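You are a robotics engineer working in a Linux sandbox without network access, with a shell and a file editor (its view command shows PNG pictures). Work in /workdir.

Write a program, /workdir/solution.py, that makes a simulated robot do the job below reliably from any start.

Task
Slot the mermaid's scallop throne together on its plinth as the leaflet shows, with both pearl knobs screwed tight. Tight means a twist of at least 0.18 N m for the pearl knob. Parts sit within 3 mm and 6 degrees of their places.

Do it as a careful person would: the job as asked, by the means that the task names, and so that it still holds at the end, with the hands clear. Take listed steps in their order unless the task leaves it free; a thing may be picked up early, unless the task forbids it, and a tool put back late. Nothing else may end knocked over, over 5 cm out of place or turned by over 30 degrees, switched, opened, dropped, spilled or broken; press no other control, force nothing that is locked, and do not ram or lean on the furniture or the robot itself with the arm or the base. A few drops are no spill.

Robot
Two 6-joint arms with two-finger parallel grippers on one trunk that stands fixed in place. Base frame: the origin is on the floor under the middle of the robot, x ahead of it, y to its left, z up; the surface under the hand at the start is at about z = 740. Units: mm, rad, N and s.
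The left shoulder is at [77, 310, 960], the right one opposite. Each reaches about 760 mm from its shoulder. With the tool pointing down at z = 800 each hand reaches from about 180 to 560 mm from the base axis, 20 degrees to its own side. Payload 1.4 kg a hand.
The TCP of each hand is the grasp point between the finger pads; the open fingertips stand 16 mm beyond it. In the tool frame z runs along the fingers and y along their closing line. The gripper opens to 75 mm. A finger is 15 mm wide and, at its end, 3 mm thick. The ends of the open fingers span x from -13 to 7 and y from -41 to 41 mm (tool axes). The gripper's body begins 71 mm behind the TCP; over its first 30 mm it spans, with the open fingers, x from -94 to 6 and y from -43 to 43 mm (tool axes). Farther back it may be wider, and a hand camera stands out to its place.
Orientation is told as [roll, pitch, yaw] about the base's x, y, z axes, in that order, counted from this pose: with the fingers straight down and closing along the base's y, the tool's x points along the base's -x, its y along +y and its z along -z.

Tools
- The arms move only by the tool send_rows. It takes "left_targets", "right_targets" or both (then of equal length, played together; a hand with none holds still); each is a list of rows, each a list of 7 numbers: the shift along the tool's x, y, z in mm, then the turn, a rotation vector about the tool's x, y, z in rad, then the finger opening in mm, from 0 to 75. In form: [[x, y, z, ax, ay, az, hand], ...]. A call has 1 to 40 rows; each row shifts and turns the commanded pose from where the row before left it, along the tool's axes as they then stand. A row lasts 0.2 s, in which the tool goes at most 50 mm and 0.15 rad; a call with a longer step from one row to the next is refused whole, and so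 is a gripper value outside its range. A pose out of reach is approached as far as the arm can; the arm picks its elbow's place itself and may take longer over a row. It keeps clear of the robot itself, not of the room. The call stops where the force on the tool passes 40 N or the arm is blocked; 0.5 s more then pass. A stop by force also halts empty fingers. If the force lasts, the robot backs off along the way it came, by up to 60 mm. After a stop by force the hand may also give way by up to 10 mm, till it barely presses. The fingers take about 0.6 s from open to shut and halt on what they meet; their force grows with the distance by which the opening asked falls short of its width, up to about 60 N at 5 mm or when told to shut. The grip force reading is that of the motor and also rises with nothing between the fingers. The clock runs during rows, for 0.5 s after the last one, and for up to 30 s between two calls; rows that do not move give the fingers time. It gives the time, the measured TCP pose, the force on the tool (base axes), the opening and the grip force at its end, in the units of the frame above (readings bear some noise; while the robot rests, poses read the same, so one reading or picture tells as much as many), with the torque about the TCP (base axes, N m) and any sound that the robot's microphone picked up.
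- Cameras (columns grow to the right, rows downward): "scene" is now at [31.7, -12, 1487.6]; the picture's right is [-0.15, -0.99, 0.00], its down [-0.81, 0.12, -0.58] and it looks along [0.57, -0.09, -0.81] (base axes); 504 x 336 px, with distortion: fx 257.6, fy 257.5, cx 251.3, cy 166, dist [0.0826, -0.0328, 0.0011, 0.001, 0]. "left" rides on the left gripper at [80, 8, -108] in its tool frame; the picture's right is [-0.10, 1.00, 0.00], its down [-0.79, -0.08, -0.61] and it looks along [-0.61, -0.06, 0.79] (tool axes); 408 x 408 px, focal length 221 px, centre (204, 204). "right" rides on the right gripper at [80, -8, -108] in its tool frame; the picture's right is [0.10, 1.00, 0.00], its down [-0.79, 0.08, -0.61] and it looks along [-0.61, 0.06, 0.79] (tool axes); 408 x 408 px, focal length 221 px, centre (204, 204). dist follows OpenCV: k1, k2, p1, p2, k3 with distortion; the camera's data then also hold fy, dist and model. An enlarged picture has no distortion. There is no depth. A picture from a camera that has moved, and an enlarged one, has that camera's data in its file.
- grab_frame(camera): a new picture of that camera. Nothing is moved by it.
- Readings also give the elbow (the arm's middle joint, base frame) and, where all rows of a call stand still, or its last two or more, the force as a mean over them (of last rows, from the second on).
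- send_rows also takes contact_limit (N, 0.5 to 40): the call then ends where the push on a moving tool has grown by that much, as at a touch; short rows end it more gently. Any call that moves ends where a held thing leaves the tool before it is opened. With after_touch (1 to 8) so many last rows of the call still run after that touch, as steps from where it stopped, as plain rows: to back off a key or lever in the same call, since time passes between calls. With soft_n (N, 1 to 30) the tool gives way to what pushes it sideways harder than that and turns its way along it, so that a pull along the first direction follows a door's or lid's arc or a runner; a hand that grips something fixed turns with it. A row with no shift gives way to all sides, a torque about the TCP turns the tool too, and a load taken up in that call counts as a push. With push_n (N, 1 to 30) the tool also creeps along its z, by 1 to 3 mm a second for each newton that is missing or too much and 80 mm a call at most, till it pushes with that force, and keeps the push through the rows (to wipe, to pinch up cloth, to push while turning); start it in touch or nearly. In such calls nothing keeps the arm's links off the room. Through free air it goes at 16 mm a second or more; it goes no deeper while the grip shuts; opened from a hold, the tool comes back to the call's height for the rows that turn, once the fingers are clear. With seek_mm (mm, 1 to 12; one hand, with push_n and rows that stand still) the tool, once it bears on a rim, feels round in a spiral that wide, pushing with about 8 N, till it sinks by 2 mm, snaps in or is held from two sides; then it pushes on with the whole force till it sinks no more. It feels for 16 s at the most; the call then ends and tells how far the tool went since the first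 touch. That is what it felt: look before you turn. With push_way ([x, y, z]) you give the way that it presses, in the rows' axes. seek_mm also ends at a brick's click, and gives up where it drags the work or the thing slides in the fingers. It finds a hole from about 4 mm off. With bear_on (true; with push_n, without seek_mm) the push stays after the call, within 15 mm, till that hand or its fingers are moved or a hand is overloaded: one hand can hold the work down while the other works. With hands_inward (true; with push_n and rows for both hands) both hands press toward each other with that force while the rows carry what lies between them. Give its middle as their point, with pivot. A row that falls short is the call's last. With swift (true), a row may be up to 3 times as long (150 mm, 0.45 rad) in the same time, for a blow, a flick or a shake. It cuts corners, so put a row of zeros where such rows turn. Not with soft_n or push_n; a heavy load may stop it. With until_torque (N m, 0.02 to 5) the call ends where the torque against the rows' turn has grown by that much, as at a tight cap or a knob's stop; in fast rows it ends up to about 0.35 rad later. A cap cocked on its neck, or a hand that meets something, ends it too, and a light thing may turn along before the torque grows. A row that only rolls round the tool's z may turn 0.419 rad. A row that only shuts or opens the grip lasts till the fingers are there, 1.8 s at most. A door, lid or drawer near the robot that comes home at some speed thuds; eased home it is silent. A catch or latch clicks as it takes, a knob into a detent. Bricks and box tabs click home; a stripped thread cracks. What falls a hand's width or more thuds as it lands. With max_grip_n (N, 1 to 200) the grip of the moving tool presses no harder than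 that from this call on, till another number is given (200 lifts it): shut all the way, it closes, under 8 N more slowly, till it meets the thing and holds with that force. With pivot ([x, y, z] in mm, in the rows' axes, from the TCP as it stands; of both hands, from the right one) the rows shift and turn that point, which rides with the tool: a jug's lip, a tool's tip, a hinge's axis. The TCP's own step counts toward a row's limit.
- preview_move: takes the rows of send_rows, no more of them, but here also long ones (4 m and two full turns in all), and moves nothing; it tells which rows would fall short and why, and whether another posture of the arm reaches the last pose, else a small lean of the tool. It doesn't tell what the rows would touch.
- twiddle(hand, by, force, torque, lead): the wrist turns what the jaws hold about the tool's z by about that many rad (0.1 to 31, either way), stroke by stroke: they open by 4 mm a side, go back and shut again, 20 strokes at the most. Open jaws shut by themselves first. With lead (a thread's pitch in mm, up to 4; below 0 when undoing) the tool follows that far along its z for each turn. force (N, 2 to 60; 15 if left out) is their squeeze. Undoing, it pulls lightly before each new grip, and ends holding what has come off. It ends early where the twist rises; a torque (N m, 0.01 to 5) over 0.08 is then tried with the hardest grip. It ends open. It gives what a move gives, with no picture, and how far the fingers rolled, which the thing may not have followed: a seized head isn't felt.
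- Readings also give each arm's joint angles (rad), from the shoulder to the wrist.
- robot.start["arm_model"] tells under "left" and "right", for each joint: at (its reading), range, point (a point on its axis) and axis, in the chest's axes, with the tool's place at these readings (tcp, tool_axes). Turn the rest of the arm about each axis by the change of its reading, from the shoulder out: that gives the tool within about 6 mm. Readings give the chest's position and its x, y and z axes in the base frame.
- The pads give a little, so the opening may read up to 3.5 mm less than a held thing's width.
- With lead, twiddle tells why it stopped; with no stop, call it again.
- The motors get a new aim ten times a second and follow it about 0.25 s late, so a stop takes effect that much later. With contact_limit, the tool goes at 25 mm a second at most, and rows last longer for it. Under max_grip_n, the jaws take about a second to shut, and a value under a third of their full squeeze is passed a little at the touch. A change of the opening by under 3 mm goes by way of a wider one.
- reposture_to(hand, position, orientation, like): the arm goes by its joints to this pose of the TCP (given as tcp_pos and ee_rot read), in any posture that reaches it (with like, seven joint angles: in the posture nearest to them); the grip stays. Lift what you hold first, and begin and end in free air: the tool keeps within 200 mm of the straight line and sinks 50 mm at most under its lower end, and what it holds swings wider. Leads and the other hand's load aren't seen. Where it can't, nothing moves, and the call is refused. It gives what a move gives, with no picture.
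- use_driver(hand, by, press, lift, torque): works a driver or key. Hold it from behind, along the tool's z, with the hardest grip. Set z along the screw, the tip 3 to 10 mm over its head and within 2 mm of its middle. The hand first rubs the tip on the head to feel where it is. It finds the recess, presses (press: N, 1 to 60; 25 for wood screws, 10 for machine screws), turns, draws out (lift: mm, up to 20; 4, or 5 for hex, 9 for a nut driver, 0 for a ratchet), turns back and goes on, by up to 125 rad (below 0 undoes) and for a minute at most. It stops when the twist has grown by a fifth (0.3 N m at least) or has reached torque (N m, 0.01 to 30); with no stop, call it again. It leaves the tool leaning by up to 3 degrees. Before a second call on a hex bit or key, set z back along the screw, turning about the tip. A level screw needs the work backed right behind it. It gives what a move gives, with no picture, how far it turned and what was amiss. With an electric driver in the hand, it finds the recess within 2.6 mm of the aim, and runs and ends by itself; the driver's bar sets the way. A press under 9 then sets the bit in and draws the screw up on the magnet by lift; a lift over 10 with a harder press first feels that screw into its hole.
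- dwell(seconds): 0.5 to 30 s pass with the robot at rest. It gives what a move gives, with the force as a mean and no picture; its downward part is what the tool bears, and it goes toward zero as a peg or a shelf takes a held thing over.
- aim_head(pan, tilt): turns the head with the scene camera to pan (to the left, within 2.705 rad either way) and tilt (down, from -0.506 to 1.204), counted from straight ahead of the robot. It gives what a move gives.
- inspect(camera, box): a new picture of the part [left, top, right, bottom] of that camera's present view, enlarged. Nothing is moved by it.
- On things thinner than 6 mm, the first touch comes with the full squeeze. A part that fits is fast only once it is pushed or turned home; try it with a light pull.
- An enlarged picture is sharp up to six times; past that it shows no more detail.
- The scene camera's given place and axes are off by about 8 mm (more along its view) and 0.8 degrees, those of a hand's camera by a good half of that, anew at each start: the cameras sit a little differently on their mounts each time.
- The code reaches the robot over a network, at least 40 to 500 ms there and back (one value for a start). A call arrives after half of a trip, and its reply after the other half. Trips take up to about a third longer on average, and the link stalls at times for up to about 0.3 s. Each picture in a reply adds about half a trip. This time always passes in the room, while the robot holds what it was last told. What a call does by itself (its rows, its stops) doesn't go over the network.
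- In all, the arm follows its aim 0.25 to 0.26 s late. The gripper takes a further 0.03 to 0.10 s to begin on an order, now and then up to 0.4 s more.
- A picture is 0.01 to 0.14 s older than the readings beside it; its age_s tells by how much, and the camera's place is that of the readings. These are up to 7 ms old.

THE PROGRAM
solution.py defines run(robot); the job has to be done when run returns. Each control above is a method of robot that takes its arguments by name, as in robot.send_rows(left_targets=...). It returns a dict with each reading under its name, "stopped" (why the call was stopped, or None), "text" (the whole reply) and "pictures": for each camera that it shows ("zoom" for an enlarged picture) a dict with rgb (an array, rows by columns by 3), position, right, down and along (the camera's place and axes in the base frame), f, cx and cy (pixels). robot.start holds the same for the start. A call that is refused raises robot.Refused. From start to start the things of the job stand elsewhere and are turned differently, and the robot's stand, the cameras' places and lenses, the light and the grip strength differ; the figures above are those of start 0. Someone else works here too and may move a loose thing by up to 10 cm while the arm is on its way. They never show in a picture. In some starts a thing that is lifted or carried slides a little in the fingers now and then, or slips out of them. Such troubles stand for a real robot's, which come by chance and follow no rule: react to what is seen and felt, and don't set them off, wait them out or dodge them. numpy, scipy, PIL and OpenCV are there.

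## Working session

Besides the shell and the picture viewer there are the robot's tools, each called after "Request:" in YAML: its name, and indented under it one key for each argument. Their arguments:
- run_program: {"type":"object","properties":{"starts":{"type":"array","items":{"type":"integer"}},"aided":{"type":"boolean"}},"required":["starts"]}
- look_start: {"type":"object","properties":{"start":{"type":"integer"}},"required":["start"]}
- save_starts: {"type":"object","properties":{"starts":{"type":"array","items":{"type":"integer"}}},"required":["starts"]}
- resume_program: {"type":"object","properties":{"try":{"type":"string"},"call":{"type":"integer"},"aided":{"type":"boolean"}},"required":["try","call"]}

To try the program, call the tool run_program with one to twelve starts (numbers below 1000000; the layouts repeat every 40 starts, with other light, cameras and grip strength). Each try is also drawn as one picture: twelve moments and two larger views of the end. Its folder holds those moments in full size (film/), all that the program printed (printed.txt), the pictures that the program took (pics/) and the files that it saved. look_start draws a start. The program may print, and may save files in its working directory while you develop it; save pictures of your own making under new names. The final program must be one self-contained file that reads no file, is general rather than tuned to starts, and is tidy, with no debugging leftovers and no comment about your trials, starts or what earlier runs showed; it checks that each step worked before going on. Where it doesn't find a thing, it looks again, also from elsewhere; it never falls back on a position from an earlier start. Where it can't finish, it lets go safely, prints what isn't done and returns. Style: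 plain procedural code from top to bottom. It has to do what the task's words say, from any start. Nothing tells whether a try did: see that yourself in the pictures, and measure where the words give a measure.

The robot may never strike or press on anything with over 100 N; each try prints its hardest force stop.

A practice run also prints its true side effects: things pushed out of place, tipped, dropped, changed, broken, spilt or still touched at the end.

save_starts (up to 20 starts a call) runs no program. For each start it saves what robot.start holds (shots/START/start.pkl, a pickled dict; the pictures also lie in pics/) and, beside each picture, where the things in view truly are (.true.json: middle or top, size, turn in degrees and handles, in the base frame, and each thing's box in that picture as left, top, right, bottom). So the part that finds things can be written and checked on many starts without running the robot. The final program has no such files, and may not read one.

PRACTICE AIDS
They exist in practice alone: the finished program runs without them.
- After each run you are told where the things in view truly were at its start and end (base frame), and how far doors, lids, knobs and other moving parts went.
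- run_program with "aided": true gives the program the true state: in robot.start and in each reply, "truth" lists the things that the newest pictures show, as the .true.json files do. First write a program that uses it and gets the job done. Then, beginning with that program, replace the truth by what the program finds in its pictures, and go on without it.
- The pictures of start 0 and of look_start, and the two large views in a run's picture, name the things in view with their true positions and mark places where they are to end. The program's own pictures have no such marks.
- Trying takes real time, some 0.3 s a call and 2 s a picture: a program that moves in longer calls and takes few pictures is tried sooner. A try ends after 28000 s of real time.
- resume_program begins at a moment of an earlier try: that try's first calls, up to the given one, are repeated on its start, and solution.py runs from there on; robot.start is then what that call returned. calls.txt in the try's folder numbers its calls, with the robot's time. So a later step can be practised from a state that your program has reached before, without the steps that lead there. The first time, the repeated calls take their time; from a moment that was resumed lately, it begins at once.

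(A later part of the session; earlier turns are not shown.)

```bash
cd /workdir; cat src/i_plan.py src/j_handle.py
```

```text
# ---------------------------------------------------------------- how things are held and where they go

PAD = 8.
RIBS = (('purple 1', 3), ('purple 2', -3), ('orange 1', 2), ('orange 2', -2), ('yellow 1', 1), ('yellow 2', -1), ('pink 1', 0))
IN_PLATE_RACK = {name: frame(0, y, 8) for name, y in zip(('rail 1', 'rail 2', 'panel 1', 'panel 2'), ROWS)}
IN_RIB_RACK = {name: frame(x, y, 22.3, pitch=2 * (name != 'pink 1')) for name, x, y in (
    ('purple 1', -75, -63), ('orange 2', -75, -21), ('pink 1', -75, 21), ('orange 1', -75, 63),
    ('yellow 2', 25, -63), ('purple 2', 25, 21), ('yellow 1', 25, 63))}
KNOBS = ('knob 1', 'knob 2')

# The places on the plinth, in the leaflet's order; a part fits each of its places in any of the ways listed.
PLACES = {'panel 1': [frame(-45, 0, 10, yaw=yaw) for yaw in (90, -90)],
          'panel 2': [frame(45, 0, 10, yaw=yaw) for yaw in (90, -90)],
          'rail 1': [frame(0, 28, 50, yaw=yaw) for yaw in (0, 180)],
          'rail 2': [frame(0, -28, 50, yaw=yaw) for yaw in (0, 180)],
          'seat': [frame(z=80)],
          **{name: [frame(*post, 87, yaw=yaw) for yaw in range(0, 360, 20)] for name, post in zip(KNOBS, POSTS)},
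          **{name: [frame(21 * k, 40, 103, yaw=yaw) for yaw, fits in ((0, k >= 0), (180, k <= 0)) if fits] for name, k in RIBS},
          'cushion': [frame(0, -8, 87, yaw=yaw) for yaw in (0, 180)]}


def pinches(x, y, z, tilts, yaws=(0, 180)):
    """Poses of the tool with the middle of its pads at a point."""
    return [frame(x, y, z, pitch=tilt, yaw=yaw) @ DOWN @ frame(z=-PAD) for tilt in tilts for yaw in yaws]


def tilt_of(pose):
    return np.degrees(np.arccos(np.clip(-np.array(pose)[..., 2, 2], -1, 1)))


GRIPS = dict(panel=pinches(0, 0, 59, range(-30, 31, 10)), rail=pinches(0, 0, 21, range(-30, 31, 10)),
             seat=pinches(0, 40, 18, range(-20, 21, 10)),
             knob=pinches(0, 0, 11.5, (0,), range(0, 360, 15)), cushion=pinches(0, 0, 13, (0, -15, 15)),
             **{colour: pinches(x + 2 * np.sin(np.radians(lean)), 0, z + 2, range(-40, 41, 5))
                for colour, (x, z, _, _, lean) in HEADS.items()})
FAR_GRIPS = dict(knob=GRIPS['knob'] + pinches(0, 0, 13, (25, 15, -15, -25, -35), range(0, 360, 15)),
                 cushion=[grip for x in (0, -22, 22) for grip in pinches(x, 0, 13, (15, 0, -15, -25, -35, -45))])
HANDLES = {'yellow 2': pinches(13, 0, 48, range(-30, 31, 15)), 'pink 1': pinches(0, 0, 52, range(-30, 31, 15)),
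           'rail 1': GRIPS['rail']}
THICKNESS = dict(seat=22, knob=26, cushion=54)
OPENINGS = dict(seat=44, knob=48, cushion=75)


def kind_of(name):
    return THINGS[name]['kind']


def later(name):
    return list(PLACES)[list(PLACES).index(name) + 1:]


def places_of(name):
    """A part's places on the plinth; those on the seat go by where the seat has come to lie."""
    if THINGS['seat']['on'] == 'plinth' and name in later(KNOBS[-1]):
        return [THINGS['seat']['pose'] @ inv(PLACES['seat'][0]) @ goal for goal in PLACES[name]]
    return PLACES[name]


def leaning(name, goal):
    """The cushion goes down with its front edge first, so that the fingers keep clear of the ribs."""
    if name != 'cushion':
        return np.eye(4)
    front = -goal[1, 1]
    return frame(y=27 * front) @ frame(roll=-12 * front) @ frame(y=-27 * front)


def thickness(name):
    return THICKNESS.get(kind_of(name), 6)


def open_for(name):
    return OPENINGS.get(kind_of(name), 20)


def jaws_room(pose, opening, room):
    """How clear the gripper is at a pose and on its way down to it."""
    form = (claw if opening < 25 else gripper)(round(opening))
    return min(over_table(form, pose) + 3, *[clearance(form, frame(z=rise) @ pose, room, 8.) for rise in (0, 20, 45)])


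def best_grip(name, grips, goals=(), start=None, room=None):
    """The merit, hand, grip and goal that give the most reach and room at a thing's place and at one of its goals."""
    start, room = place(name) if start is None else start, room or obstacles(family(name))
    grips, options = np.array(grips), []
    for hand in SIDES:
        near = reach(hand, frame(z=20) @ start @ grips)
        for goal in list(goals) or [None]:
            far = near if goal is None else np.minimum(near, reach(hand, frame(z=30) @ goal @ grips))
            options += [(min(spare, 35) + .02 * spare - tilt_of(grip) ** 2 / 110, hand, grip, goal)
                        for spare, grip in zip(far, grips) if spare > 6]
    best = None
    for merit, hand, grip, goal in sorted(options, key=lambda option: -option[0]):
        if best and merit < best[0]:
            break
        gaps = [jaws_room(start @ grip, open_for(name), room)]
        if goal is not None and gaps[0] > 1:
            gaps.append(jaws_room(goal @ grip, thickness(name) + 7, room))
        merit -= 3 * sum(6 - min(room_left, 6) for room_left in gaps)
        if min(gaps) > 1 and (not best or merit > best[0]):
            best = merit, hand, grip, goal
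    return best


# ---------------------------------------------------------------- where to build

@lru_cache
def ground_plan(kind):
    """The corners and the sides of a shape as seen from above."""
    hull = ConvexHull(np.vstack(SHAPES[kind]['solids'])[:, :2])
    return np.c_[hull.points[hull.vertices], np.zeros(len(hull.vertices)), np.ones(len(hull.vertices))].T, hull.equations


def apart(name, poses, other_name, other_pose):
    """The gap on the table between a thing at each of the poses and another thing."""
    (corners, sides), (other_corners, other_sides) = ground_plan(kind_of(name)), ground_plan(kind_of(other_name))
    poses = inv(other_pose) @ np.array(poses)
    return np.maximum((other_sides @ (poses @ corners)[..., (0, 1, 3), :]).min(-1).max(-1),
                      (sides @ (np.linalg.inv(poses) @ other_corners)[..., (0, 1, 3), :]).min(-1).max(-1))


def beyond_table(name, poses):
    return (ROBOT['table'] @ (np.array(poses) @ ground_plan(kind_of(name))[0])[..., (0, 1, 3), :]).max((-1, -2))


def on_table(*skip):
    return [name for name, thing in THINGS.items() if thing['on'] is None and name not in skip]


def slide_path(start, goal, count=6, bend=1):
    """A board's poses from start to goal; it goes sideways and turns near the robot (bend 1) or far from it (-1)."""
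    (x, y), turn = (goal - start)[:2, 3], wrap(heading(goal) - heading(start))
    shares = np.arange(1, count + 1) / count
    early, late = 1 - (1 - shares) ** 1.45, shares ** 1.45
    ahead, aside = (early, late) if x * bend < 0 else (late, early)
    return [frame(x * a, y * b) @ start @ frame(yaw=turn * b) for a, b in zip(ahead, aside)]


def tow_path(start, goal, post, count):
    """The plinth's poses while one post is led to its place.

    The plinth trails behind the post, and the pads' friction can turn it only a little more or less than that.
    """
    pin, poses = frame(*post), [start]
    for wanted in slide_path(start @ pin, goal @ pin, count):
        now = poses[-1] @ pin
        x, y = (inv(now) @ wanted)[:2, 3]
        trail, hold = np.degrees((post[0] * y - post[1] * x, 28 * np.hypot(x, y))) / 20000
        turn = np.clip(wrap(heading(goal) - heading(now)), trail - hold, trail + hold)
        poses.append(frame(*wanted[:3, 3], yaw=heading(now) + turn) @ inv(pin))
    return poses[1:]


def path_of(name, goal, bend=1):
    """A board's poses on its way to a goal; the plinth is towed by one post and then by the other."""
    if name != 'plinth':
        return slide_path(place(name), goal, bend=bend)
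    first = tow_path(place(name), goal, POSTS[0], 4)
    return first + tow_path(first[-1], goal, POSTS[1], 2)


def cramp(name, paths, others):
    """By how many mm a board's paths come too near to other things, given with their poses."""
    worst = np.zeros(len(paths))
    for other_name, pose in others:
        wanted = np.minimum(apart(name, place(name), other_name, pose) + (-3, 0, 3, 6, 9, 12), 18)
        worst = np.maximum(worst, (wanted - apart(name, paths, other_name, pose)).max(-1))
    return worst


def ease(hand, poses, grips):
    """How comfortable each grip is on a thing at each of the poses."""
    spare = reach(hand, np.array(poses)[:, None] @ np.array(grips))
    return (np.minimum(spare, 40) - tilt_of(grips) ** 2 / 110).astype(np.float32)


def merits(plinths, racks, names):
    """For each pair of places of the plinth and the rib rack, the comfort of the steps, mainly of the hardest."""
    steps = []
    for name in names:
        grips, best = GRIPS[kind_of(name)], np.full((len(plinths), len(racks)), -999, np.float32)
        if name in IN_RIB_RACK:
            room = [obstacle(form_of(rib), place(rib)) for rib in later(name) if rib in IN_RIB_RACK]
        else:
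            room = obstacles([*BOARDS, *PLACES])
        if kind_of(name) not in FAR_GRIPS:
            grips = [grip for grip in grips if jaws_room(place(name) @ grip, open_for(name), room) > 2] or grips
        for hand in SIDES:
            there = np.max([ease(hand, frame(z=30) @ plinths @ goal @ leaning(name, goal), grips)
                            for goal in PLACES[name][:2]], 0)
            if name in IN_RIB_RACK:
                here = ease(hand, frame(z=20) @ racks @ IN_RIB_RACK[name], grips)
            else:
                here = ease(hand, [frame(z=20) @ place(name)], grips) + (999 if kind_of(name) in FAR_GRIPS else 10)
            for k in range(len(grips)):
                np.maximum(best, np.minimum(there[:, k, None], here[:, k]), out=best)
        steps.append(best)
    return np.min(steps, 0) + np.mean(steps, 0) - 40


def choices(name, goals, fixed, bend=1):
    """Those of a board's goals that lie on the table and have a way to them, their paths and their costs."""
    start = place(name)
    goals = np.array([start, *goals])
    goals = goals[beyond_table(name, goals) < max(30, beyond_table(name, start) + 1)]
    paths = np.array([path_of(name, goal, bend) for goal in goals])
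    costs = 2 * cramp(name, paths, [(other_name, place(other_name)) for other_name in fixed])
    costs += np.minimum(2 * cramp(name, paths, [('cushion', place('cushion'))]), 12)
    costs[0] = -4
    costs += .15 * beyond_table(name, goals).clip(0) + np.array([gap(start, goal) for goal in goals]) @ (.03, .16)
    return goals[costs < 40], paths[costs < 40], costs[costs < 40]


def homes():
    """Places of the rib rack that count as its first one."""
    return np.array([frame(x, y) @ ROBOT['rack home'] @ frame(yaw=turn) for x in range(-36, 1, 12)
                     for y in range(-24, 37, 12) for turn in range(-24, 25, 8) if np.hypot(x, y) < 39])


def home_costs(racks):
    """How far from home each place of the rib rack is, and how awkward it is to take the last rib there."""
    away = np.array([gap(ROBOT['rack home'], rack) for rack in racks])
    last = frame(z=20) @ racks @ IN_RIB_RACK['pink 1']
    easy = np.max([ease(hand, last, GRIPS['pink']).max(1) for hand in SIDES], 0)
    return 25 - easy.clip(None, 25) + away @ (.2, .2) + 999 * (away > (40, 25)).any(1)


def plan_places():
    """Where to draw the rib rack and then the plinth, so that the arms reach all that they have to."""
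    x, y, yaw = *place('rib rack')[:2, 3], heading(place('rib rack'))
    fixed = on_table('rib rack', 'plinth', 'cushion', *KNOBS)
    racks, _, rack_costs = choices('rib rack', [frame(x - near, y + left, TABLE, yaw=yaw + turn) for near in range(15, 196, 15)
                                                for left in range(-150, 76, 15) for turn in range(-24, 37, 12)], fixed + ['plinth'])
    plinths, paths, costs = choices('plinth', [frame(x, y, TABLE, yaw=yaw) for x in range(290, 480, 12)
                                               for y in range(-240, 60, 12) for yaw in range(-110, -9, 10)], fixed)
    costs += np.min([cost + 2 * (20 - apart('plinth', plinths, 'rib rack', home)).clip(0)
                     for home, cost in zip(homes(), home_costs(homes()))], 0)
    score = merits(paths[:, -1], racks, PLACES) - costs[:, None] - rack_costs
    best = -np.inf, None, None
    for k in np.argsort(-score.max(0)):
        better = np.nonzero(score[:, k] > best[0])[0]
        if len(better):
            total = score[better, k] - 2 * cramp('plinth', paths[better], [('rib rack', racks[k])])
            best = max(best, (total.max(), plinths[better[total.argmax()]], racks[k]), key=lambda plan: plan[0])
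    return best[1:]


def way_home():
    """A place near the rib rack's first one from which the last rib can still be taken, and the bend of the way to it."""
    options = []
    for bend in (1, -1):
        goals, _, costs = choices('rib rack', homes(), on_table('rib rack', 'cushion'), bend)
        costs += home_costs(goals) - merits(place('plinth')[None], goals, ['pink 1'])[0].clip(None, 0) / 2
        options.append((costs.min(), goals[costs.argmin()], bend))
    return min(options, key=lambda option: option[0])[1:]


def nearer_plate_rack():
    """Where the plate rack should stand: where it does, or a little nearer if its last panel is hard to reach."""
    goals = [frame(x, y) @ place('plate rack') @ frame(yaw=turn) for x in (-24, -36) for y in (-12, 0, 12) for turn in (-10, 0, 10)]
    goals, _, costs = choices('plate rack', goals, on_table('plate rack', 'cushion'))
    easy = ease('right', frame(z=20) @ goals @ IN_PLATE_RACK['panel 2'], pinches(0, 0, 59, (-10, 0, 10))).max(1)
    return goals[(easy.clip(None, 20) - costs).argmax()]


# ---------------------------------------------------------------- taking things up and moving them about the table

PLAY = np.array([8, 8, 0, 0, 0, .12])


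def approach(hand, name, grip_pose):
    """Brings the open fingers round a thing, which is found anew from just above."""
    holder, kind = THINGS[name]['on'], kind_of(name)
    park(other(hand))
    ARMS[hand]['opening'] = open_for(name)
    rise = np.vstack(form_of(name)['solids'])[:, 2].max() - grip_pose[2, 3] + 42
    travel(hand, frame(z=rise) @ place(name) @ grip_pose)
    if holder:
        remeasure(name, study(hand, holder, surround(holder, 10)), (3, .5, .3, 2, 2, 1))
    elif name in BOARDS:
        study(hand, name, surround(name, 15))
    else:
        boards = [board for board in BOARDS if THINGS[board]['on'] is None]
        sight(hand, boards, surround(name, 250))
        if not remeasure(name, [hand_view(hand, surround(name, 25))], ON_TABLE[:5] + (10 * (kind != 'knob'),), 18):
            raise Trouble(f'the {name} is not where it was')
    pose = place(name) @ grip_pose
    glide(hand, frame(z=rise - 22) @ pose)
    settle(hand, frame(z=rise - 26) @ pose, 2.5, 2)
    glide(hand, pose, 6)
    settle(hand, pose)
    if gap(tool_pose(hand), pose)[0] > 5:
        raise Trouble(f'the fingers do not get round the {name}')


def holds(hand, name):
    return -4 < width(hand) - thickness(name) < 2.5


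def take(hand, name, grip_pose):
    """Grips a thing and lifts it clear of its holder."""
    approach(hand, name, grip_pose)
    grip(hand, 0)
    if not holds(hand, name):
        raise Trouble(f'the grip on the {name} failed')
    slid = to_step(inv(tool_pose(hand)) @ place(name) @ grip_pose) * (1, 0, 1, 0, 1, 0)
    THINGS[name].update(on=hand, pose=from_step(slid) @ inv(grip_pose))
    shift(hand, (0, 0, 32), 5)


def bring(hand, name, pose, stride=6., force=(0, 0, 0), point=(0, 0, 0), sag=None):
    """Aims to bring a held thing to a pose, and to press there with a force (N, base axes) at a point of it."""
    aim = nudged(as_read(hand, pose @ inv(THINGS[name]['pose'])), lag(hand) if sag is None else sag)
    play(hand, line(ARMS[hand]['aim'], pressing(hand, aim, np.array(force), carry(pose, point)), stride))
    if not holds(hand, name):
        raise Trouble(f'the {name} has slipped out of the fingers')


def draw_off(hand, opening):
    grip(hand, opening)
    shift(hand, (0, 0, 45), 6)


def let_go(hand, name, holder, sag):
    """Unloads the arm, opens the fingers a little and draws them up off the thing."""
    bring(hand, name, place(name), sag=sag)
    put(name, place(name), holder)
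    draw_off(hand, min(thickness(name) + 8, 75))


def drag(name, path_to, handle, grips):
    """Slides a board by a handle, a thing that stands in it or the board's own post; path_to gives so many poses of its way."""
    end = path_to(6)[-1]
    option = best_grip(handle, grips, [end @ inv(place(name)) @ place(handle)], room=obstacles([handle]))
    if not option:
        raise Trouble(f'no hand can draw the {name}')
    _, hand, grip_pose, _ = option
    approach(hand, handle, grip_pose)
    sag = lag(hand)
    grip(hand, 0)
    if not holds(hand, handle):
        raise Trouble(f'the grip on the {handle} failed')
    held = inv(place(name)) @ tool_pose(hand)
    tools = [pose @ held for pose in [place(name)] + path_to(int(max(np.array(gap(place(name), end)) / (8, 2.5))) + 2)]
    pull, aims = 7. if name == 'plinth' else 2.5, []
    for k, (before, tool) in enumerate(zip(tools, tools[1:])):
        way = (tool - before)[:3, 3]
        force = pull * min(1, (k + 1) / 3) * way / np.linalg.norm(way)
        aims += line((aims or [ARMS[hand]['aim']])[-1], pressing(hand, nudged(as_read(hand, tool), sag), force, tool[:3, 3]), 20)
    play(hand, aims)
    for _ in range(2):
        shift(hand, between(tool_pose(hand), tools[-1]) * (.8, .8, 0, 0, 0, .8), 5)
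    relax(hand)
    put(name, flat(tool_pose(hand) @ inv(held)), None)
    grip(hand, open_for(handle))
    shift(hand, (0, 0, 85), 8)
    park(hand)
    find_board(name)


def find_board(name):
    """Finds a board in full view that may have shifted and turned a good deal."""
    view, hiding, start = head_view(surround(name, 50)), [blockers(family(name))], place(name)
    fits = [locate([view], whole(name), start @ frame(yaw=turn), ON_TABLE, hiding, 45, (-3, 0, 3)) for turn in range(-27, 28, 9)]
    pose, shares, _ = max(fits, key=lambda fit: fit[1][0])
    if shares[0] < SURE:
        raise Trouble(f'the {name} is not where it should be')
    put(name, flat(pose), None)


def draw_rack(name, goal, handle, slack=(10, 6), bend=1):
    """Draws a rack to within slack (mm, degrees) of a goal; each pull goes on by the handle's play."""
    play_left = between(place(name), goal).clip(-PLAY, PLAY) * .7
    for _ in range(3):
        if (np.array(gap(place(name), goal)) < slack).all():
            return
        target = nudged(goal, play_left)
        drag(name, lambda count: slide_path(place(name), target, count, bend), handle, HANDLES[handle])
        play_left = between(place(name), target).clip(-PLAY, PLAY)
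    if (np.array(gap(place(name), goal)) > 2 * np.array(slack)).any():
        raise Trouble(f'the {name} does not follow')


def draw_plinth(goal):
    """Tows the plinth to a goal, by its posts in turn; the fingers twist on the post the way that it has to turn."""
    for post in POSTS * 2:
        pin = frame(*post)
        if gap(place('plinth') @ pin, goal @ pin)[0] > 18:
            twist = np.clip(wrap(heading(goal) - heading(tow_path(place('plinth'), goal, post, 6)[-1])), -12, 12)
            drag('plinth', lambda count: [pose @ pin @ frame(yaw=twist * (k + 1) / count) @ inv(pin)
                                          for k, pose in enumerate(tow_path(place('plinth'), goal, post, count))],
                 'plinth', pinches(*post, 56, (0, -15, -25, -35), range(0, 360, 15)))


def outlook(name, plinth, rack):
    """The obstacles as they will stand when it is a loose thing's turn."""
    earlier = [part for part in PLACES if name in later(part)]
    moved = [(form_of('plinth'), plinth)] + [(form_of(part), plinth @ PLACES[part][0]) for part in earlier]
    moved.append((form_of('rib rack'), place('rib rack')) if name == 'cushion' else (whole('rib rack'), rack))
    return obstacles([*earlier, name, 'plinth', *family('rib rack')]) + [obstacle(*part) for part in moved]


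def final_grip(name, start, plinth, room):
    return best_grip(name, GRIPS[kind_of(name)], [plinth @ goal @ leaning(name, goal) for goal in places_of(name)], start, room)


def lies_well(name, pose, plinth, room):
    option = final_grip(name, pose, plinth, room)
    return bool(option) and option[0] > 10


def stow(name, plinth, rack):
    """If need be, moves a loose thing out of the boards' ways, or to where a hand can take it up upright at its turn."""
    start, grips, now, then = place(name), FAR_GRIPS[kind_of(name)], obstacles([name]), outlook(name, plinth, rack)
    swept = [(board, pose) for board, goal in (('plinth', plinth), ('rib rack', rack))
             for pose in path_of(board, goal) if gap(place(board), goal)[0] > 1]
    in_the_way = any(apart(name, start, board, pose) < min(apart(name, start, board, place(board)) - 4, 14) for board, pose in swept)
    if not in_the_way and (swept or lies_well(name, start, plinth, then)):
        return
    spots = np.array([frame(x, y, TABLE) for x in range(240, 600, 20) for y in range(-460, 420, 20)])
    spots = spots[beyond_table(name, spots) < -15]
    others = swept + [(thing, place(thing)) for thing in on_table(name)] + [('rib rack', ROBOT['rack home'])]
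    gaps = np.min([apart(name, spots, *thing) for thing in others], 0).clip(None, 60)
    spare = np.max([reach(hand, spots @ GRIPS['knob'][0]) for hand in SIDES], 0).clip(None, 60)
    order = np.argsort(.04 * np.linalg.norm((spots - start)[:, :3, 3], axis=1) - gaps - .3 * spare)
    option = None
    for k in order[gaps[order] > 12]:
        goals = [spots[k] @ frame(yaw=heading(start) + turn) for turn in (0, 30, -30, 60, -60, 90, -90)]
        goals = [goal for goal in goals if beyond_table(name, goal) < -10 and min(apart(name, goal, *thing) for thing in others) > 18]
        move = goals and best_grip(name, grips, goals, room=now)
        if move and lies_well(name, move[3], plinth, then):
            option = move
            break
        option = option or (in_the_way and move)
    if option:
        _, hand, grip_pose, THINGS[name]['spot'] = option
        take(hand, name, grip_pose)
        set_down(hand, name)
    elif in_the_way:
        raise Trouble(f'there is no place for the {name}')


def set_down(hand, name):
    goal = THINGS[name]['spot']
    travel(hand, frame(z=35) @ goal @ inv(THINGS[name]['pose']))
    sight(hand, [board for board in BOARDS if THINGS[board]['on'] is None], carry(goal, block(-250, 250, -250, 250, 0, 50)))
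    bring(hand, name, frame(z=10) @ goal)
    sag = lag(hand)
    bring(hand, name, goal, 3, (0, 0, -2.5), sag=sag)
    let_go(hand, name, None, sag)
    put(name, flat(place(name)), None)
    THINGS[name]['spot'] = None
```

```bash
cd /workdir; cat src/k_fit.py src/l_start.py src/m_knob.py src/n_job.py
```

```text
# ---------------------------------------------------------------- fitting the parts
# The joints are too soft and sticky to hit a slot outright. So a part goes in tilted: its lowest corner lands in the
# opening, is pushed against the opening's sides, and only then is the part set upright and pressed home.

def gauge(hand, name, goal):
    """Measures a held part against the plinth and what stands on it."""
    solids = np.vstack(form_of(name)['solids'])
    box = block(*np.c_[np.minimum(solids.min(0) - 15, (-70, -55, 0)), np.maximum(solids.max(0) + 10, (70, 55, 0))].ravel())
    points = np.vstack([carry(pose, box) for pose in (place(name), place('plinth') @ goal)])
    from_head = spot('plinth', points)
    from_hand, seen = sight(hand, ['plinth'], points)
    if in_hand(hand, name, [from_hand, from_head] if seen else [from_hand]).max() < .35:
        raise Trouble(f'the {name} is not seen in the fingers')
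    if not seen:
        pose, shares, _ = locate([from_head], form_of(name), place(name), (2, 2, 1.5, .7, .7, .7), [blockers([name])], 8)
        if shares[0] > .5:
            learn_error(hand, pose @ inv(THINGS[name]['pose']))


def tilted(point, to, roll=0., pitch=0., yaw=0.):
    """A part's pose, from its place, that is turned and has a point of it at another."""
    return frame(*to, roll, pitch, yaw) @ frame(*-np.array(point, float))


def corner_stages(half, foot, depth, pitch, push, x, y):
    """For a foot that goes into a closed slot, with its corner at the signs x and y first."""
    point, corner = (half * x, 3 * y, foot), np.array([(half + .4) * x, 3.4 * y, foot + depth])

    def pose(along, across, z, share=1.):
        return tilted(point, corner - (along * x, across * y, -z), -8 * y * share, pitch * x * share)

    return point, [(pose(4.5, 3.4, 0), (0, 0, -2), None), (pose(4.5, 0, -1), (0, 2.5 * y, -2), 5),
                   (pose(0, 0, -4), (push * x, 1.2 * y, -2), 5), (pose(0, 0, -7, 0), (x, y, -3), 4)]


def rail_stages(x, y):
    """For a rail, which drops into the panels' notches and is then slid to and fro till its own notches catch."""
    point = (0, 3 * y, 0)
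    return point, [(tilted(point, (-2 * x, 0, 30), -8 * y), (0, 0, -3), None),
                   (tilted(point, (-2 * x, 3.4 * y, 29), -8 * y), (0, 2 * y, -3), 12),
                   (tilted(point, (-2 * x, 3 * y, 15)), (0, 0, -2), 6),
                   *[(tilted(point, (5 * way, 3 * y, 13)), (3 * way, 0, -4), None) for way in (x, -x, x, -x)],
                   (tilted(point, (0, 3 * y, 4)), (0, 0, -2), 8)]


def seat_stages(x):
    """For the seat, whose holes catch on the front of the posts' tips."""
    point, rise = (0, POSTS[0][1], 0), POST_TOP - 80
    return point, [(tilted(point, (0, point[1] - 3, rise), 8), (0, 0, -2), None),
                   (tilted(point, (0, point[1], rise - 1), 8), (.8 * x, 2.5, -2), 5),
                   (tilted(point, (0, point[1], rise - 3), 6), (-.8 * x, 2, -2), 5),
                   (tilted(point, (0, point[1], rise - 8)), (0, .5, -2), 4)]


def knob_stages(x):
    """For a knob, whose bore catches on the side of the post's tip."""
    point, rise = (0, 0, 0), POST_TOP - 87
    return point, [(tilted(point, (-4 * x, 0, rise + .5), 0, -10 * x), (0, 0, -2), None),
                   (tilted(point, (x, 0, rise - 1), 0, -10 * x), (2 * x, 0, -2), 9),
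                   (tilted(point, (0, 0, rise - 4)), (.5 * x, 0, -3), 3.5)]


def ways_in(name, goal):
    """The ways to fit a part: each a point of it, and stages of pose, force at that point and allowed miss."""
    kind, signs = kind_of(name), list(product((-1, 1), (-1, 1)))
    if kind == 'panel':
        return [corner_stages(45, 0, 10, 3, 3, x, y) for x, y in signs]
    if kind == 'rail':
        return [rail_stages(x, -np.sign(goal[1, 3] * goal[1, 1])) for x in (-1, 1)]
    if kind in ('seat', 'knob'):
        return [(seat_stages if kind == 'seat' else knob_stages)(x) for x in (-1, 1)]
    return [corner_stages(6, -TENON, TENON, 5, 2, x, y) for x, y in signs if x < 0 or kind == 'pink']


def comfort(hand, name, goal, way, room):
    tools = [place('plinth') @ goal @ pose @ inv(THINGS[name]['pose']) for pose, _, _ in way[1]]
    return (min(reach(hand, [frame(z=15) @ tool for tool in tools]).min(), 30)
            + 4 * min(clearance(claw(6), tool, room, 6.) for tool in tools))


def miss_of(name, goal):
    """The shift (mm) and the turn (degrees) of a part from its place."""
    step = to_step(inv(place('plinth') @ goal) @ place(name))
    return step[:3], np.degrees(step[3:])


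def wiggle(hand, name, pose, point, sag, push):
    """Presses a part down while rocking it a little."""
    aims = []
    for k, angle in enumerate(np.arange(13) * np.pi / 3):
        size = min(1, (12 - k) / 3)
        rocked = pose @ tilted(point, point, size * np.sin(angle), size * np.cos(angle), .8 * size * np.sin(angle / 2))
        aim = nudged(as_read(hand, rocked @ inv(THINGS[name]['pose'])), sag)
        aims += line((aims or [ARMS[hand]['aim']])[-1], pressing(hand, aim, -push * min(1, (k + 2) / 6) * UP, carry(pose, point)), 10)
    play(hand, aims)


def press_home(hand, name, goal, sag):
    """Presses a part that has entered all the way down; tells whether it got there."""
    wiggle(hand, name, place('plinth') @ goal, (0, 0, -TENON * (name in IN_RIB_RACK)), sag, 6)
    if miss_of(name, goal)[0][2] > 4:
        return False
    gauge(hand, name, goal)
    return miss_of(name, goal)[0][2] < 2 and abs(miss_of(name, goal)[0]).max() < 3


def insert(hand, name, goal, finish):
    """Works a held part into its place, trying one way after the other; returns the arm's sag there."""
    room = obstacles([name])
    ways = sorted(ways_in(name, goal), key=lambda way: -comfort(hand, name, goal, way, room))
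    best = comfort(hand, name, goal, ways[0], room)
    ways = [way for way in ways if comfort(hand, name, goal, way, room) > best - 15]
    travel(hand, frame(z=32) @ place('plinth') @ goal @ ways[0][1][0][0] @ inv(THINGS[name]['pose']))
    gauge(hand, name, goal)
    for point, stages in (ways * 6)[:6]:
        bring(hand, name, frame(z=18) @ place('plinth') @ goal @ stages[0][0])
        bring(hand, name, frame(z=9) @ place('plinth') @ goal @ stages[0][0])
        gauge(hand, name, goal)
        home = place('plinth') @ goal
        for rise in (5, 3.5):
            bring(hand, name, frame(z=rise) @ home @ stages[0][0])
        sag = lag(hand)
        for pose, force, allowed in stages:
            if carry(inv(home) @ place(name), point)[2] > carry(pose, point)[2] - 3:
                bring(hand, name, home @ pose, 3, home[:3, :3] @ force, point, sag)
                x, y, z = carry(inv(home) @ place(name), point) - carry(pose, point)
                if allowed and max(abs(x), abs(y), z - 1) > allowed:
                    break
        else:
            if finish(hand, name, goal, sag):
                return sag
        bring(hand, name, place(name), sag=sag)
        shift(hand, (0, 0, 12 + (stages[0][0] - inv(home) @ place(name))[2, 3]), 4)
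    raise Trouble(f'the {name} does not go in')


def check_place(hand, name, goal):
    """Makes sure that a part that has been let go sits in its place; a hand over it may help to see that."""
    put(name, place('plinth') @ goal, None)
    points = surround(name, 45)
    views = [spot('plinth', points)]
    if hand:
        from_hand, seen = sight(hand, ['plinth'], points)
        views = [from_hand] * seen + views
    put(name, place('plinth') @ goal, 'plinth')
    if not remeasure(name, views, (2, 2, 2, 2, 2, 2)):
        raise Trouble(f'the {name} is not seen in its place')
    shifted, turned = miss_of(name, goal)
    if np.linalg.norm(shifted) > 2.6 or np.linalg.norm(turned) > 5.5:
        raise Trouble(f'the {name} is not quite in its place')


# ---------------------------------------------------------------- finding out where things are

def find_boards(chart):
    """Finds the boards that stand on the table, unless they are still where they were."""
    for name in BOARDS:
        if THINGS[name]['on'] is None:
            pose, shares, _ = locate([chart], whole(name), place(name), ON_TABLE, [[]])
            if shares[0] < SURE + .1:
                pose, shares, _ = max((pose, shares, None), board_on_map(chart, name), key=lambda fit: fit[1][0])
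            if shares[0] < SURE - .15:
                raise Trouble(f'the {name} is not found')
            put(name, pose, None)


def find_loose(chart):
    """Finds the cushion and the knobs that have yet to be fitted; returns those that the map doesn't show."""
    knobs, missing = knobs_on_map(chart), []
    for name in ('cushion', *KNOBS):
        if name not in THINGS or THINGS[name]['on'] is None:
            pose = cushion_on_map(chart) if name == 'cushion' else knobs.pop(0) if knobs else None
            if pose is None:
                missing.append(name)
            else:
                THINGS[name] = dict(kind=name.split()[0], on=None, pose=pose)
    return missing


def set_up(robot):
    """Calibrates the cameras, finds all things and learns where the hands truly are."""
    ROBOT.update(controls=robot, reply=robot.start)
    for hand in SIDES:
        picture = robot.start['pictures'][hand]
        ARMS[hand] = dict(aim=read_pose(hand), opening=75, sightings=[], mount=camera_mount(hand, picture)[0], lens=picture)
    for hand in SIDES:
        park(hand)
    act('aim_head', pan=-.15, tilt=1.)
    ROBOT['lens'] = robot.grab_frame(camera='scene')['pictures']['scene']
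    ROBOT['head'] = camera_pose(ROBOT['lens'])
    for name in BOARDS:
        THINGS[name] = dict(kind=name, on=None, pose=np.eye(4))
    for holder, parts in (('plate rack', IN_PLATE_RACK), ('rib rack', IN_RIB_RACK)):
        THINGS.update({name: dict(kind=name[:-2], on=holder, pose=pose) for name, pose in parts.items()})
    chart = table_map()
    for name in BOARDS:
        put(name, board_on_map(chart, name)[0], None)
    chart['pose'] = level_head() @ chart['pose']
    ROBOT['rack home'] = place('rib rack')
    if find_loose(chart):
        raise Trouble('something is not found')
    note_clutter(chart)
    for hand, name in (('right', 'plinth'), ('left', 'rib rack')):
        middle = place(name)[:3, 3]
        way = outward(hand, middle)
        travel(hand, pointing(middle - 90 * way + 200 * UP, np.degrees(np.arctan2(way[1], way[0])), 20))
        if not sight(hand, [name], surround(name, 40))[1]:
            raise Trouble(f'the {hand} camera does not find the {name}')
        park(hand)


def back_off(hand):
    """Takes a hand up from its work, with what it holds; a thing that it has lost counts as lying under it."""
    relax(hand)
    for name in family(hand)[1:]:
        if not holds(hand, name):
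            put(name, flat(place(name)), None)
    if tool_pose(hand)[2, 3] < 1000:
        draw_off(hand, 0 if family(hand)[1:] else np.clip(width(hand) + 12, 20, 75))
    park(hand)


def look_again():
    """Clears the view and finds all things on the table anew."""
    for hand in SIDES:
        back_off(hand)
    chart = table_map()
    find_boards(chart)
    for name in find_loose(chart):
        raise Trouble(f'the {name} is not found')
    for name in on_table():
        if kind_of(name) in (*HEADS, 'panel', 'rail'):
            raise Trouble(f'the {name} has been dropped')
    for hand in SIDES:
        for name in family(hand)[1:]:
            if THINGS[name].get('spot') is not None:
                set_down(hand, name)


# ---------------------------------------------------------------- screwing the knobs on

KNOB_GRIP = GRIPS['knob'][0]
FREE_TURNS = 5.3
WIND_UP = 2.6  # degrees, about 0.3 N m beyond the wrist's friction


def stroke_of(hand, name):
    """A knob's place turned to the middle of the wrist's longest stroke, and half of that stroke in degrees."""
    room, goals = obstacles([name]), [PLACES[name][0] @ frame(yaw=-turn) for turn in range(0, 360, 10)]
    tools = [place('plinth') @ goal @ KNOB_GRIP for goal in goals]
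    fine = [spare > 16 and clearance(gripper(40), tool, room, 3.) >= 3
            for tool, spare in zip(frame(z=5) @ np.array(tools), reach(hand, frame(z=20) @ np.array(tools)))]
    runs = [(fine[first:] + fine + [False]).index(False) for first in range(len(goals))]
    if max(runs) < 7:
        raise Trouble(f'the {hand} wrist has no room to turn the {name}')
    half = 5 * (max(runs) - 1)
    return goals[np.argmax(runs)] @ frame(yaw=-half), half


def roll(hand, tool, start, end, sag, stride, push=0., **options):
    """Rolls the tool about its axis from start to end degrees, stride degrees a row; tells whether it got there."""
    aims = []
    for angle in np.linspace(start, end, int(abs(end - start) / stride) + 2):
        pose = tool @ frame(yaw=angle)
        aims.append(pressing(hand, nudged(as_read(hand, pose), sag), -push * UP, pose[:3, 3]))
    return play(hand, line(ARMS[hand]['aim'], aims[0], 6) + aims[1:], **options)


def start_thread(hand, name, goal, sag):
    """Turns a knob that sits on its post's tip by one stroke; tells whether it then withstands a pull."""
    tool, stroke = frame(z=6) @ place('plinth') @ goal @ inv(THINGS[name]['pose']), stroke_of(hand, name)[1]
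    roll(hand, tool, 0, stroke, sag, 8, 3)
    low = place(name)
    bring(hand, name, frame(z=3) @ low, 3, (0, 0, 4), sag=sag)
    if place(name)[2, 3] - low[2, 3] < 5:
        return True
    shift(hand, (0, 0, 10))
    return False


def roll_of(hand, tool):
    return wrap(heading(tool) - heading(tool_pose(hand)))


def close_on(hand, name, tool, angle, force):
    """Opens the fingers, rolls them round a knob to an angle and shuts them on it; returns the arm's sag there."""
    grip(hand, 42)
    roll(hand, tool, roll_of(hand, tool), angle, lag(hand) * (.5, .5, .5, 0, 0, 0), 16, swift=True)
    settle(hand, tool @ frame(yaw=angle), 2., 2)
    sag = lag(hand)
    grip(hand, 0, force)
    if not holds(hand, name):
        raise Trouble(f'the {name} is not on its post')
    return sag


def set_on(hand, name):
    """Sets a held knob on its post and starts its thread."""
    THINGS[name]['pose'][:3, :3] = inv(KNOB_GRIP)[:3, :3]
    goal, half = stroke_of(hand, name)
    sag = insert(hand, name, goal, start_thread)
    bring(hand, name, place(name), sag=sag)
    put(name, frame(z=1) @ place('plinth') @ goal, 'plinth')
    THINGS[name]['to turn'] = FREE_TURNS * 360 - half


def come_to(name):
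    """Brings a hand round a knob on its post; returns the hand, the middle of its stroke and half of that stroke."""
    there = [hand for hand in SIDES if gap(tool_pose(hand), place(name) @ KNOB_GRIP)[0] < 12]
    option = best_grip(name, GRIPS['knob'], room=obstacles([name, 'plinth']))
    if not (there or option):
        raise Trouble(f'no hand can turn the {name}')
    hand = there[0] if there else option[1]
    goal, half = stroke_of(hand, name)
    THINGS[name]['pose'] = goal
    if not there:
        approach(hand, name, KNOB_GRIP)
    return hand, goal, half


def run_down(name):
    """Turns a knob down till it's just clear of the seat, which one knob alone would tip."""
    hand, goal, half = come_to(name)
    tool, count = frame(z=2) @ place('plinth') @ goal @ KNOB_GRIP, int(np.ceil(THINGS[name]['to turn'] / half / 2))
    half = THINGS[name]['to turn'] / count / 2
    for _ in range(count):
        sag = close_on(hand, name, tool, -half, 10)
        roll(hand, tool, -half, half, sag, 16, swift=True)
        THINGS[name]['to turn'] -= 2 * half
    draw_off(hand, 42)


def twist_home(hand, name, tool, half):
    """One stroke in small steps with the hardest grip; tells whether the knob withstood the full twist."""
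    sag, angle, step, firm = close_on(hand, name, tool, -half, 200), -half, 2.5, 0
    while angle < half - step:
        roll(hand, tool, angle, angle + step, sag, 5)
        angle += step
        wound = -np.degrees(lag(hand)[5])
        firm = firm + 1 if wound > WIND_UP else 0
        if firm == 2:
            break
        step = np.interp(wound, (1.2, 1.8, WIND_UP), (8, 3, .7))
    relax(hand)
    return firm == 2


def tighten(name):
    """Tightens a knob; the twist shows in how far the soft wrist winds up."""
    hand, goal, half = come_to(name)
    for _ in range(6):
        if twist_home(hand, name, frame(z=2) @ place('plinth') @ goal @ KNOB_GRIP, half):
            return draw_off(hand, 42)
        spot('plinth', surround('plinth', 30))
    raise Trouble(f'the {name} does not get tight')


# ---------------------------------------------------------------- the job

def lay_cushion(hand, goal):
    """Lays the cushion on the seat, front edge first; returns the arm's sag there."""
    name, leant = 'cushion', goal @ leaning('cushion', goal)
    travel(hand, frame(z=45) @ place('plinth') @ leant @ inv(THINGS[name]['pose']))
    for rise in (22, 9):
        bring(hand, name, frame(z=rise) @ place('plinth') @ leant)
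        gauge(hand, name, goal)
    for rise in (5, 3.5):
        bring(hand, name, frame(z=rise) @ place('plinth') @ leant)
    settle(hand, frame(z=2) @ place('plinth') @ leant @ inv(THINGS[name]['pose']), 1.)
    sag = lag(hand)
    bring(hand, name, frame(z=-2) @ place(name), 3, (0, 0, -1.5), sag=sag)
    return sag


def fit(name):
    """Takes a part from where it is and fits it."""
    if kind_of(name) in FAR_GRIPS and THINGS[name]['on'] is None:
        lay_ready(name)
    hand = THINGS[name]['on']
    if hand not in SIDES:
        option = final_grip(name, place(name), place('plinth'), obstacles([name]))
        if not option:
            raise Trouble(f'no hand can fit the {name}')
        _, hand, grip_pose, target = option
        THINGS[name]['goal'] = min(places_of(name), key=lambda pose: gap(place('plinth') @ pose, target)[1])
        take(hand, name, grip_pose)
    if name in KNOBS:
        return set_on(hand, name)
    goal = THINGS[name]['goal']
    let_go(hand, name, 'plinth', lay_cushion(hand, goal) if name == 'cushion' else insert(hand, name, goal, press_home))
    check_place(hand, name, goal)


def arrange():
    """Draws the racks and the plinth to where the arms can work at them, and clears their ways first."""
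    draw_rack('plate rack', nearer_plate_rack(), 'rail 1')
    plinth, rack = plan_places()
    for name in (*KNOBS, 'cushion'):
        stow(name, plinth, rack)
    draw_rack('rib rack', rack, 'yellow 2')
    draw_plinth(plinth)


def lay_ready(name):
    stow(name, place('plinth'), place('rib rack'))


def return_rack():
    """Draws the rib rack back to about where it stood, by its last rib."""
    goal, bend = way_home()
    draw_rack('rib rack', goal, 'pink 1', np.minimum((12, 8), (46, 28) - np.array(gap(ROBOT['rack home'], goal))), bend)


def check_seat():
    """Measures where the tightening has left the plinth and the seat."""
    for hand in SIDES:
        park(hand)
    find_board('plinth')
    check_place(None, 'seat', PLACES['seat'][0])


def check_throne():
    """Takes the hands away and makes sure that the parts on the seat are still in their places."""
    for hand in SIDES:
        park(hand)
    find_board('plinth')


STEPS = [(arrange,), (lay_ready, 'cushion'), *[(fit, name) for name in ('panel 1', 'panel 2', 'rail 1', 'rail 2', 'seat')],
         *[(step, name) for name in KNOBS for step in (fit, run_down)], *[(tighten, name) for name in (KNOBS[1], *KNOBS)],
         (check_seat,), *[(fit, name) for name, _ in RIBS[:-1]], (return_rack,), (fit, 'pink 1'), (fit, 'cushion'),
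         (check_throne,)]


def persist(step, *names):
    """Does a step; where it goes wrong, looks at the table again and has another go."""
    for attempt in range(5):
        try:
            if attempt:
                look_again()
            return step(*names)
        except (Trouble, ROBOT['controls'].Refused) as trouble:
            print(f'Trouble: {trouble}')
    raise Trouble('the attempts are used up')
```

```bash
cd /workdir; cat m17.py dry.sh m16.py lg.sh ov.py; cat m24.py; ls runs | tail -8; nproc
```

```text
from m16 import *
import dev
def fake_take(hand,name,g): print('   take',hand,name,round(float(tilt_of(g))),end='')
def fake_down(hand,name): goal=THINGS[name]['spot'];print(' ->',goal[:2,3],round(heading(goal)));put(name,goal,None)
dev.take=fake_take;dev.set_down=fake_down
import sys
for s in sys.argv[1:]:
    world(s);t=time.time();ROBOT['rack home']=home=place('rib rack')
    g=nearer_plate_rack()
    if gap(g,place('plate rack'))[0]>1: print('   plate rack',(g-place('plate rack'))[:2,3],gap(g,place('plate rack')));put('plate rack',g,None)
    P,R=plan_places();print(s,P[:2,3],round(heading(P)),R[:2,3]-home[:2,3],round(heading(R)-heading(home)))
    def st():
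      for n in KNOBS+('cushion',):
        try: stow(n,P,R)
        except Trouble as e: print('  !!',e)
    st()
    def fake_drag(n,p,h,g):
        e=p(6)[-1];o=best_grip(h,g,[e@inv(place(n))@place(h)],room=obstacles([h]));print('   drag',n,o and (round(o[0]),o[1],round(float(tilt_of(o[2])))),end='')
        if n=='plinth': e=tow_path(place(n),P,POSTS[int(g[0][0,3]>0)],6)[-1]
        else: e=R
        print(e[:2,3],round(heading(e)));put(n,e,None)
    dev.drag=fake_drag
    draw_rack('rib rack',R,'yellow 2');draw_plinth(P);P=place('plinth');R=place('rib rack')
    print('   dragged');st();out=[]
    for n in PLACES:
        if n=='pink 1': g,b=way_home();print('   home',np.round(gap(home,g)),b,(best_grip(n,HANDLES[n],[g@IN_RIB_RACK[n]]) or [0,0])[:2]);put('rib rack',g,None)
        o=final_grip(n,place(n),P,obstacles([n]))
        if not o or o[0]<18: out.append((n,)+((round(o[0]),o[1][0],round(float(tilt_of(o[2])))) if o else ('NONE',)))
        put(n,P@PLACES[n][0],'plinth')
    print('  ',' '.join(','.join(map(str,o)) for o in out),round(time.time()-t))
(python3 m17.py 0 1 2 3 4 5 6 7 8 9 > p1.txt 2>&1 & python3 m17.py 10 11 12 13 14 15 16 17 18 19 > p2.txt 2>&1; wait); cat p1.txt p2.txt | grep -v "dragged\|drag rib.*(3[0-9]\|take\|home.*(3[0-9]\|^ *[0-9]*$" | cut -c1-200 | head -120
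from dev import *
import dev,time,lay
W=pickle.load(open('worlds2.pkl','rb'))
def world(s):
    if isinstance(s,str) and '/' in s: load_state(s);ground_plan.cache_clear();return
    T,S,tb,A=W[int(s)];THINGS.clear();THINGS.update({k:dict(v) for k,v in T.items()});SHAPES.update(S);ARMS.update(A)
    ROBOT['table']=tb;ground_plan.cache_clear()
# lg.sh RUN START [from] [to] : compact log
f=$(ls -d runs/$(printf %03d $1)_start$2)/log.txt
grep -v "  bring\|    travel\|      roll" $f | sed 's/ sd \[[^]]*\]//; s/  */ /g; s/\[ /[/g' | cut -c1-${W:-170} | sed -n "${3:-1},${4:-90}p"
import sys,glob
from dev import *
r=glob.glob(f'/workdir/runs/{int(sys.argv[1]):03d}_*{sys.argv[2]}')[0] if sys.argv[2]!='-' else glob.glob(f'/workdir/runs/{int(sys.argv[1]):03d}_*')[0]
fs=[f for a in sys.argv[3:] for f in sorted(glob.glob(f'{r}/o{int(a):03d}_*.jpg'))]
show([np.array(Image.open(f)) for f in fs],cols=2 if len(fs)<=4 else 3)
from m16 import *
import sys
world(sys.argv[1])
x, y, yaw = *place('rib rack')[:2, 3], heading(place('rib rack'))
fixed = on_table('rib rack', 'plinth', 'cushion', *KNOBS)
racks, _, rc = choices('rib rack', [frame(x - near, y + left, TABLE, yaw=yaw + turn) for near in range(15, 196, 15) for left in range(-150, 76, 15) for turn in range(-24, 37, 12)], fixed + ['plinth'])
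plinths, paths, costs = choices('plinth', [frame(x, y, TABLE, yaw=yaw) for x in range(290, 510, 12) for y in range(-240, 40, 12) for yaw in range(-120, -9, 10)], fixed)
print(len(racks),len(plinths))
M={n:(merits(plinths,racks,[n])+40)/2 for n in PLACES}
A=np.array(list(M.values()));m=A.min(0)
cr=np.array([cramp('plinth',paths,[('rib rack',r)]) for r in racks]).T
for yw in range(-120,-9,10):
    k=np.nonzero([abs(heading(p)-yw)<1 for p in plinths])[0]
    if not len(k): continue
    t=m[k]-2*cr[k]-costs[k,None]-rc;i,j=np.unravel_index(t.argmax(),t.shape);i=k[i]
    print(yw,plinths[i][:2,3],racks[j][:2,3],round(heading(racks[j])),'merit',round(m[i,j]),'cost',round(costs[i]),round(rc[j]),'cr',round(cr[i,j]),[(n,round(M[n][i,j])) for n in M if M[n][i,j]<25])
print(ROBOT['table'])
029_start16
029_start17
029_start18
029_start19
030_start0
030_start10
030_start13
030_start3
2
```

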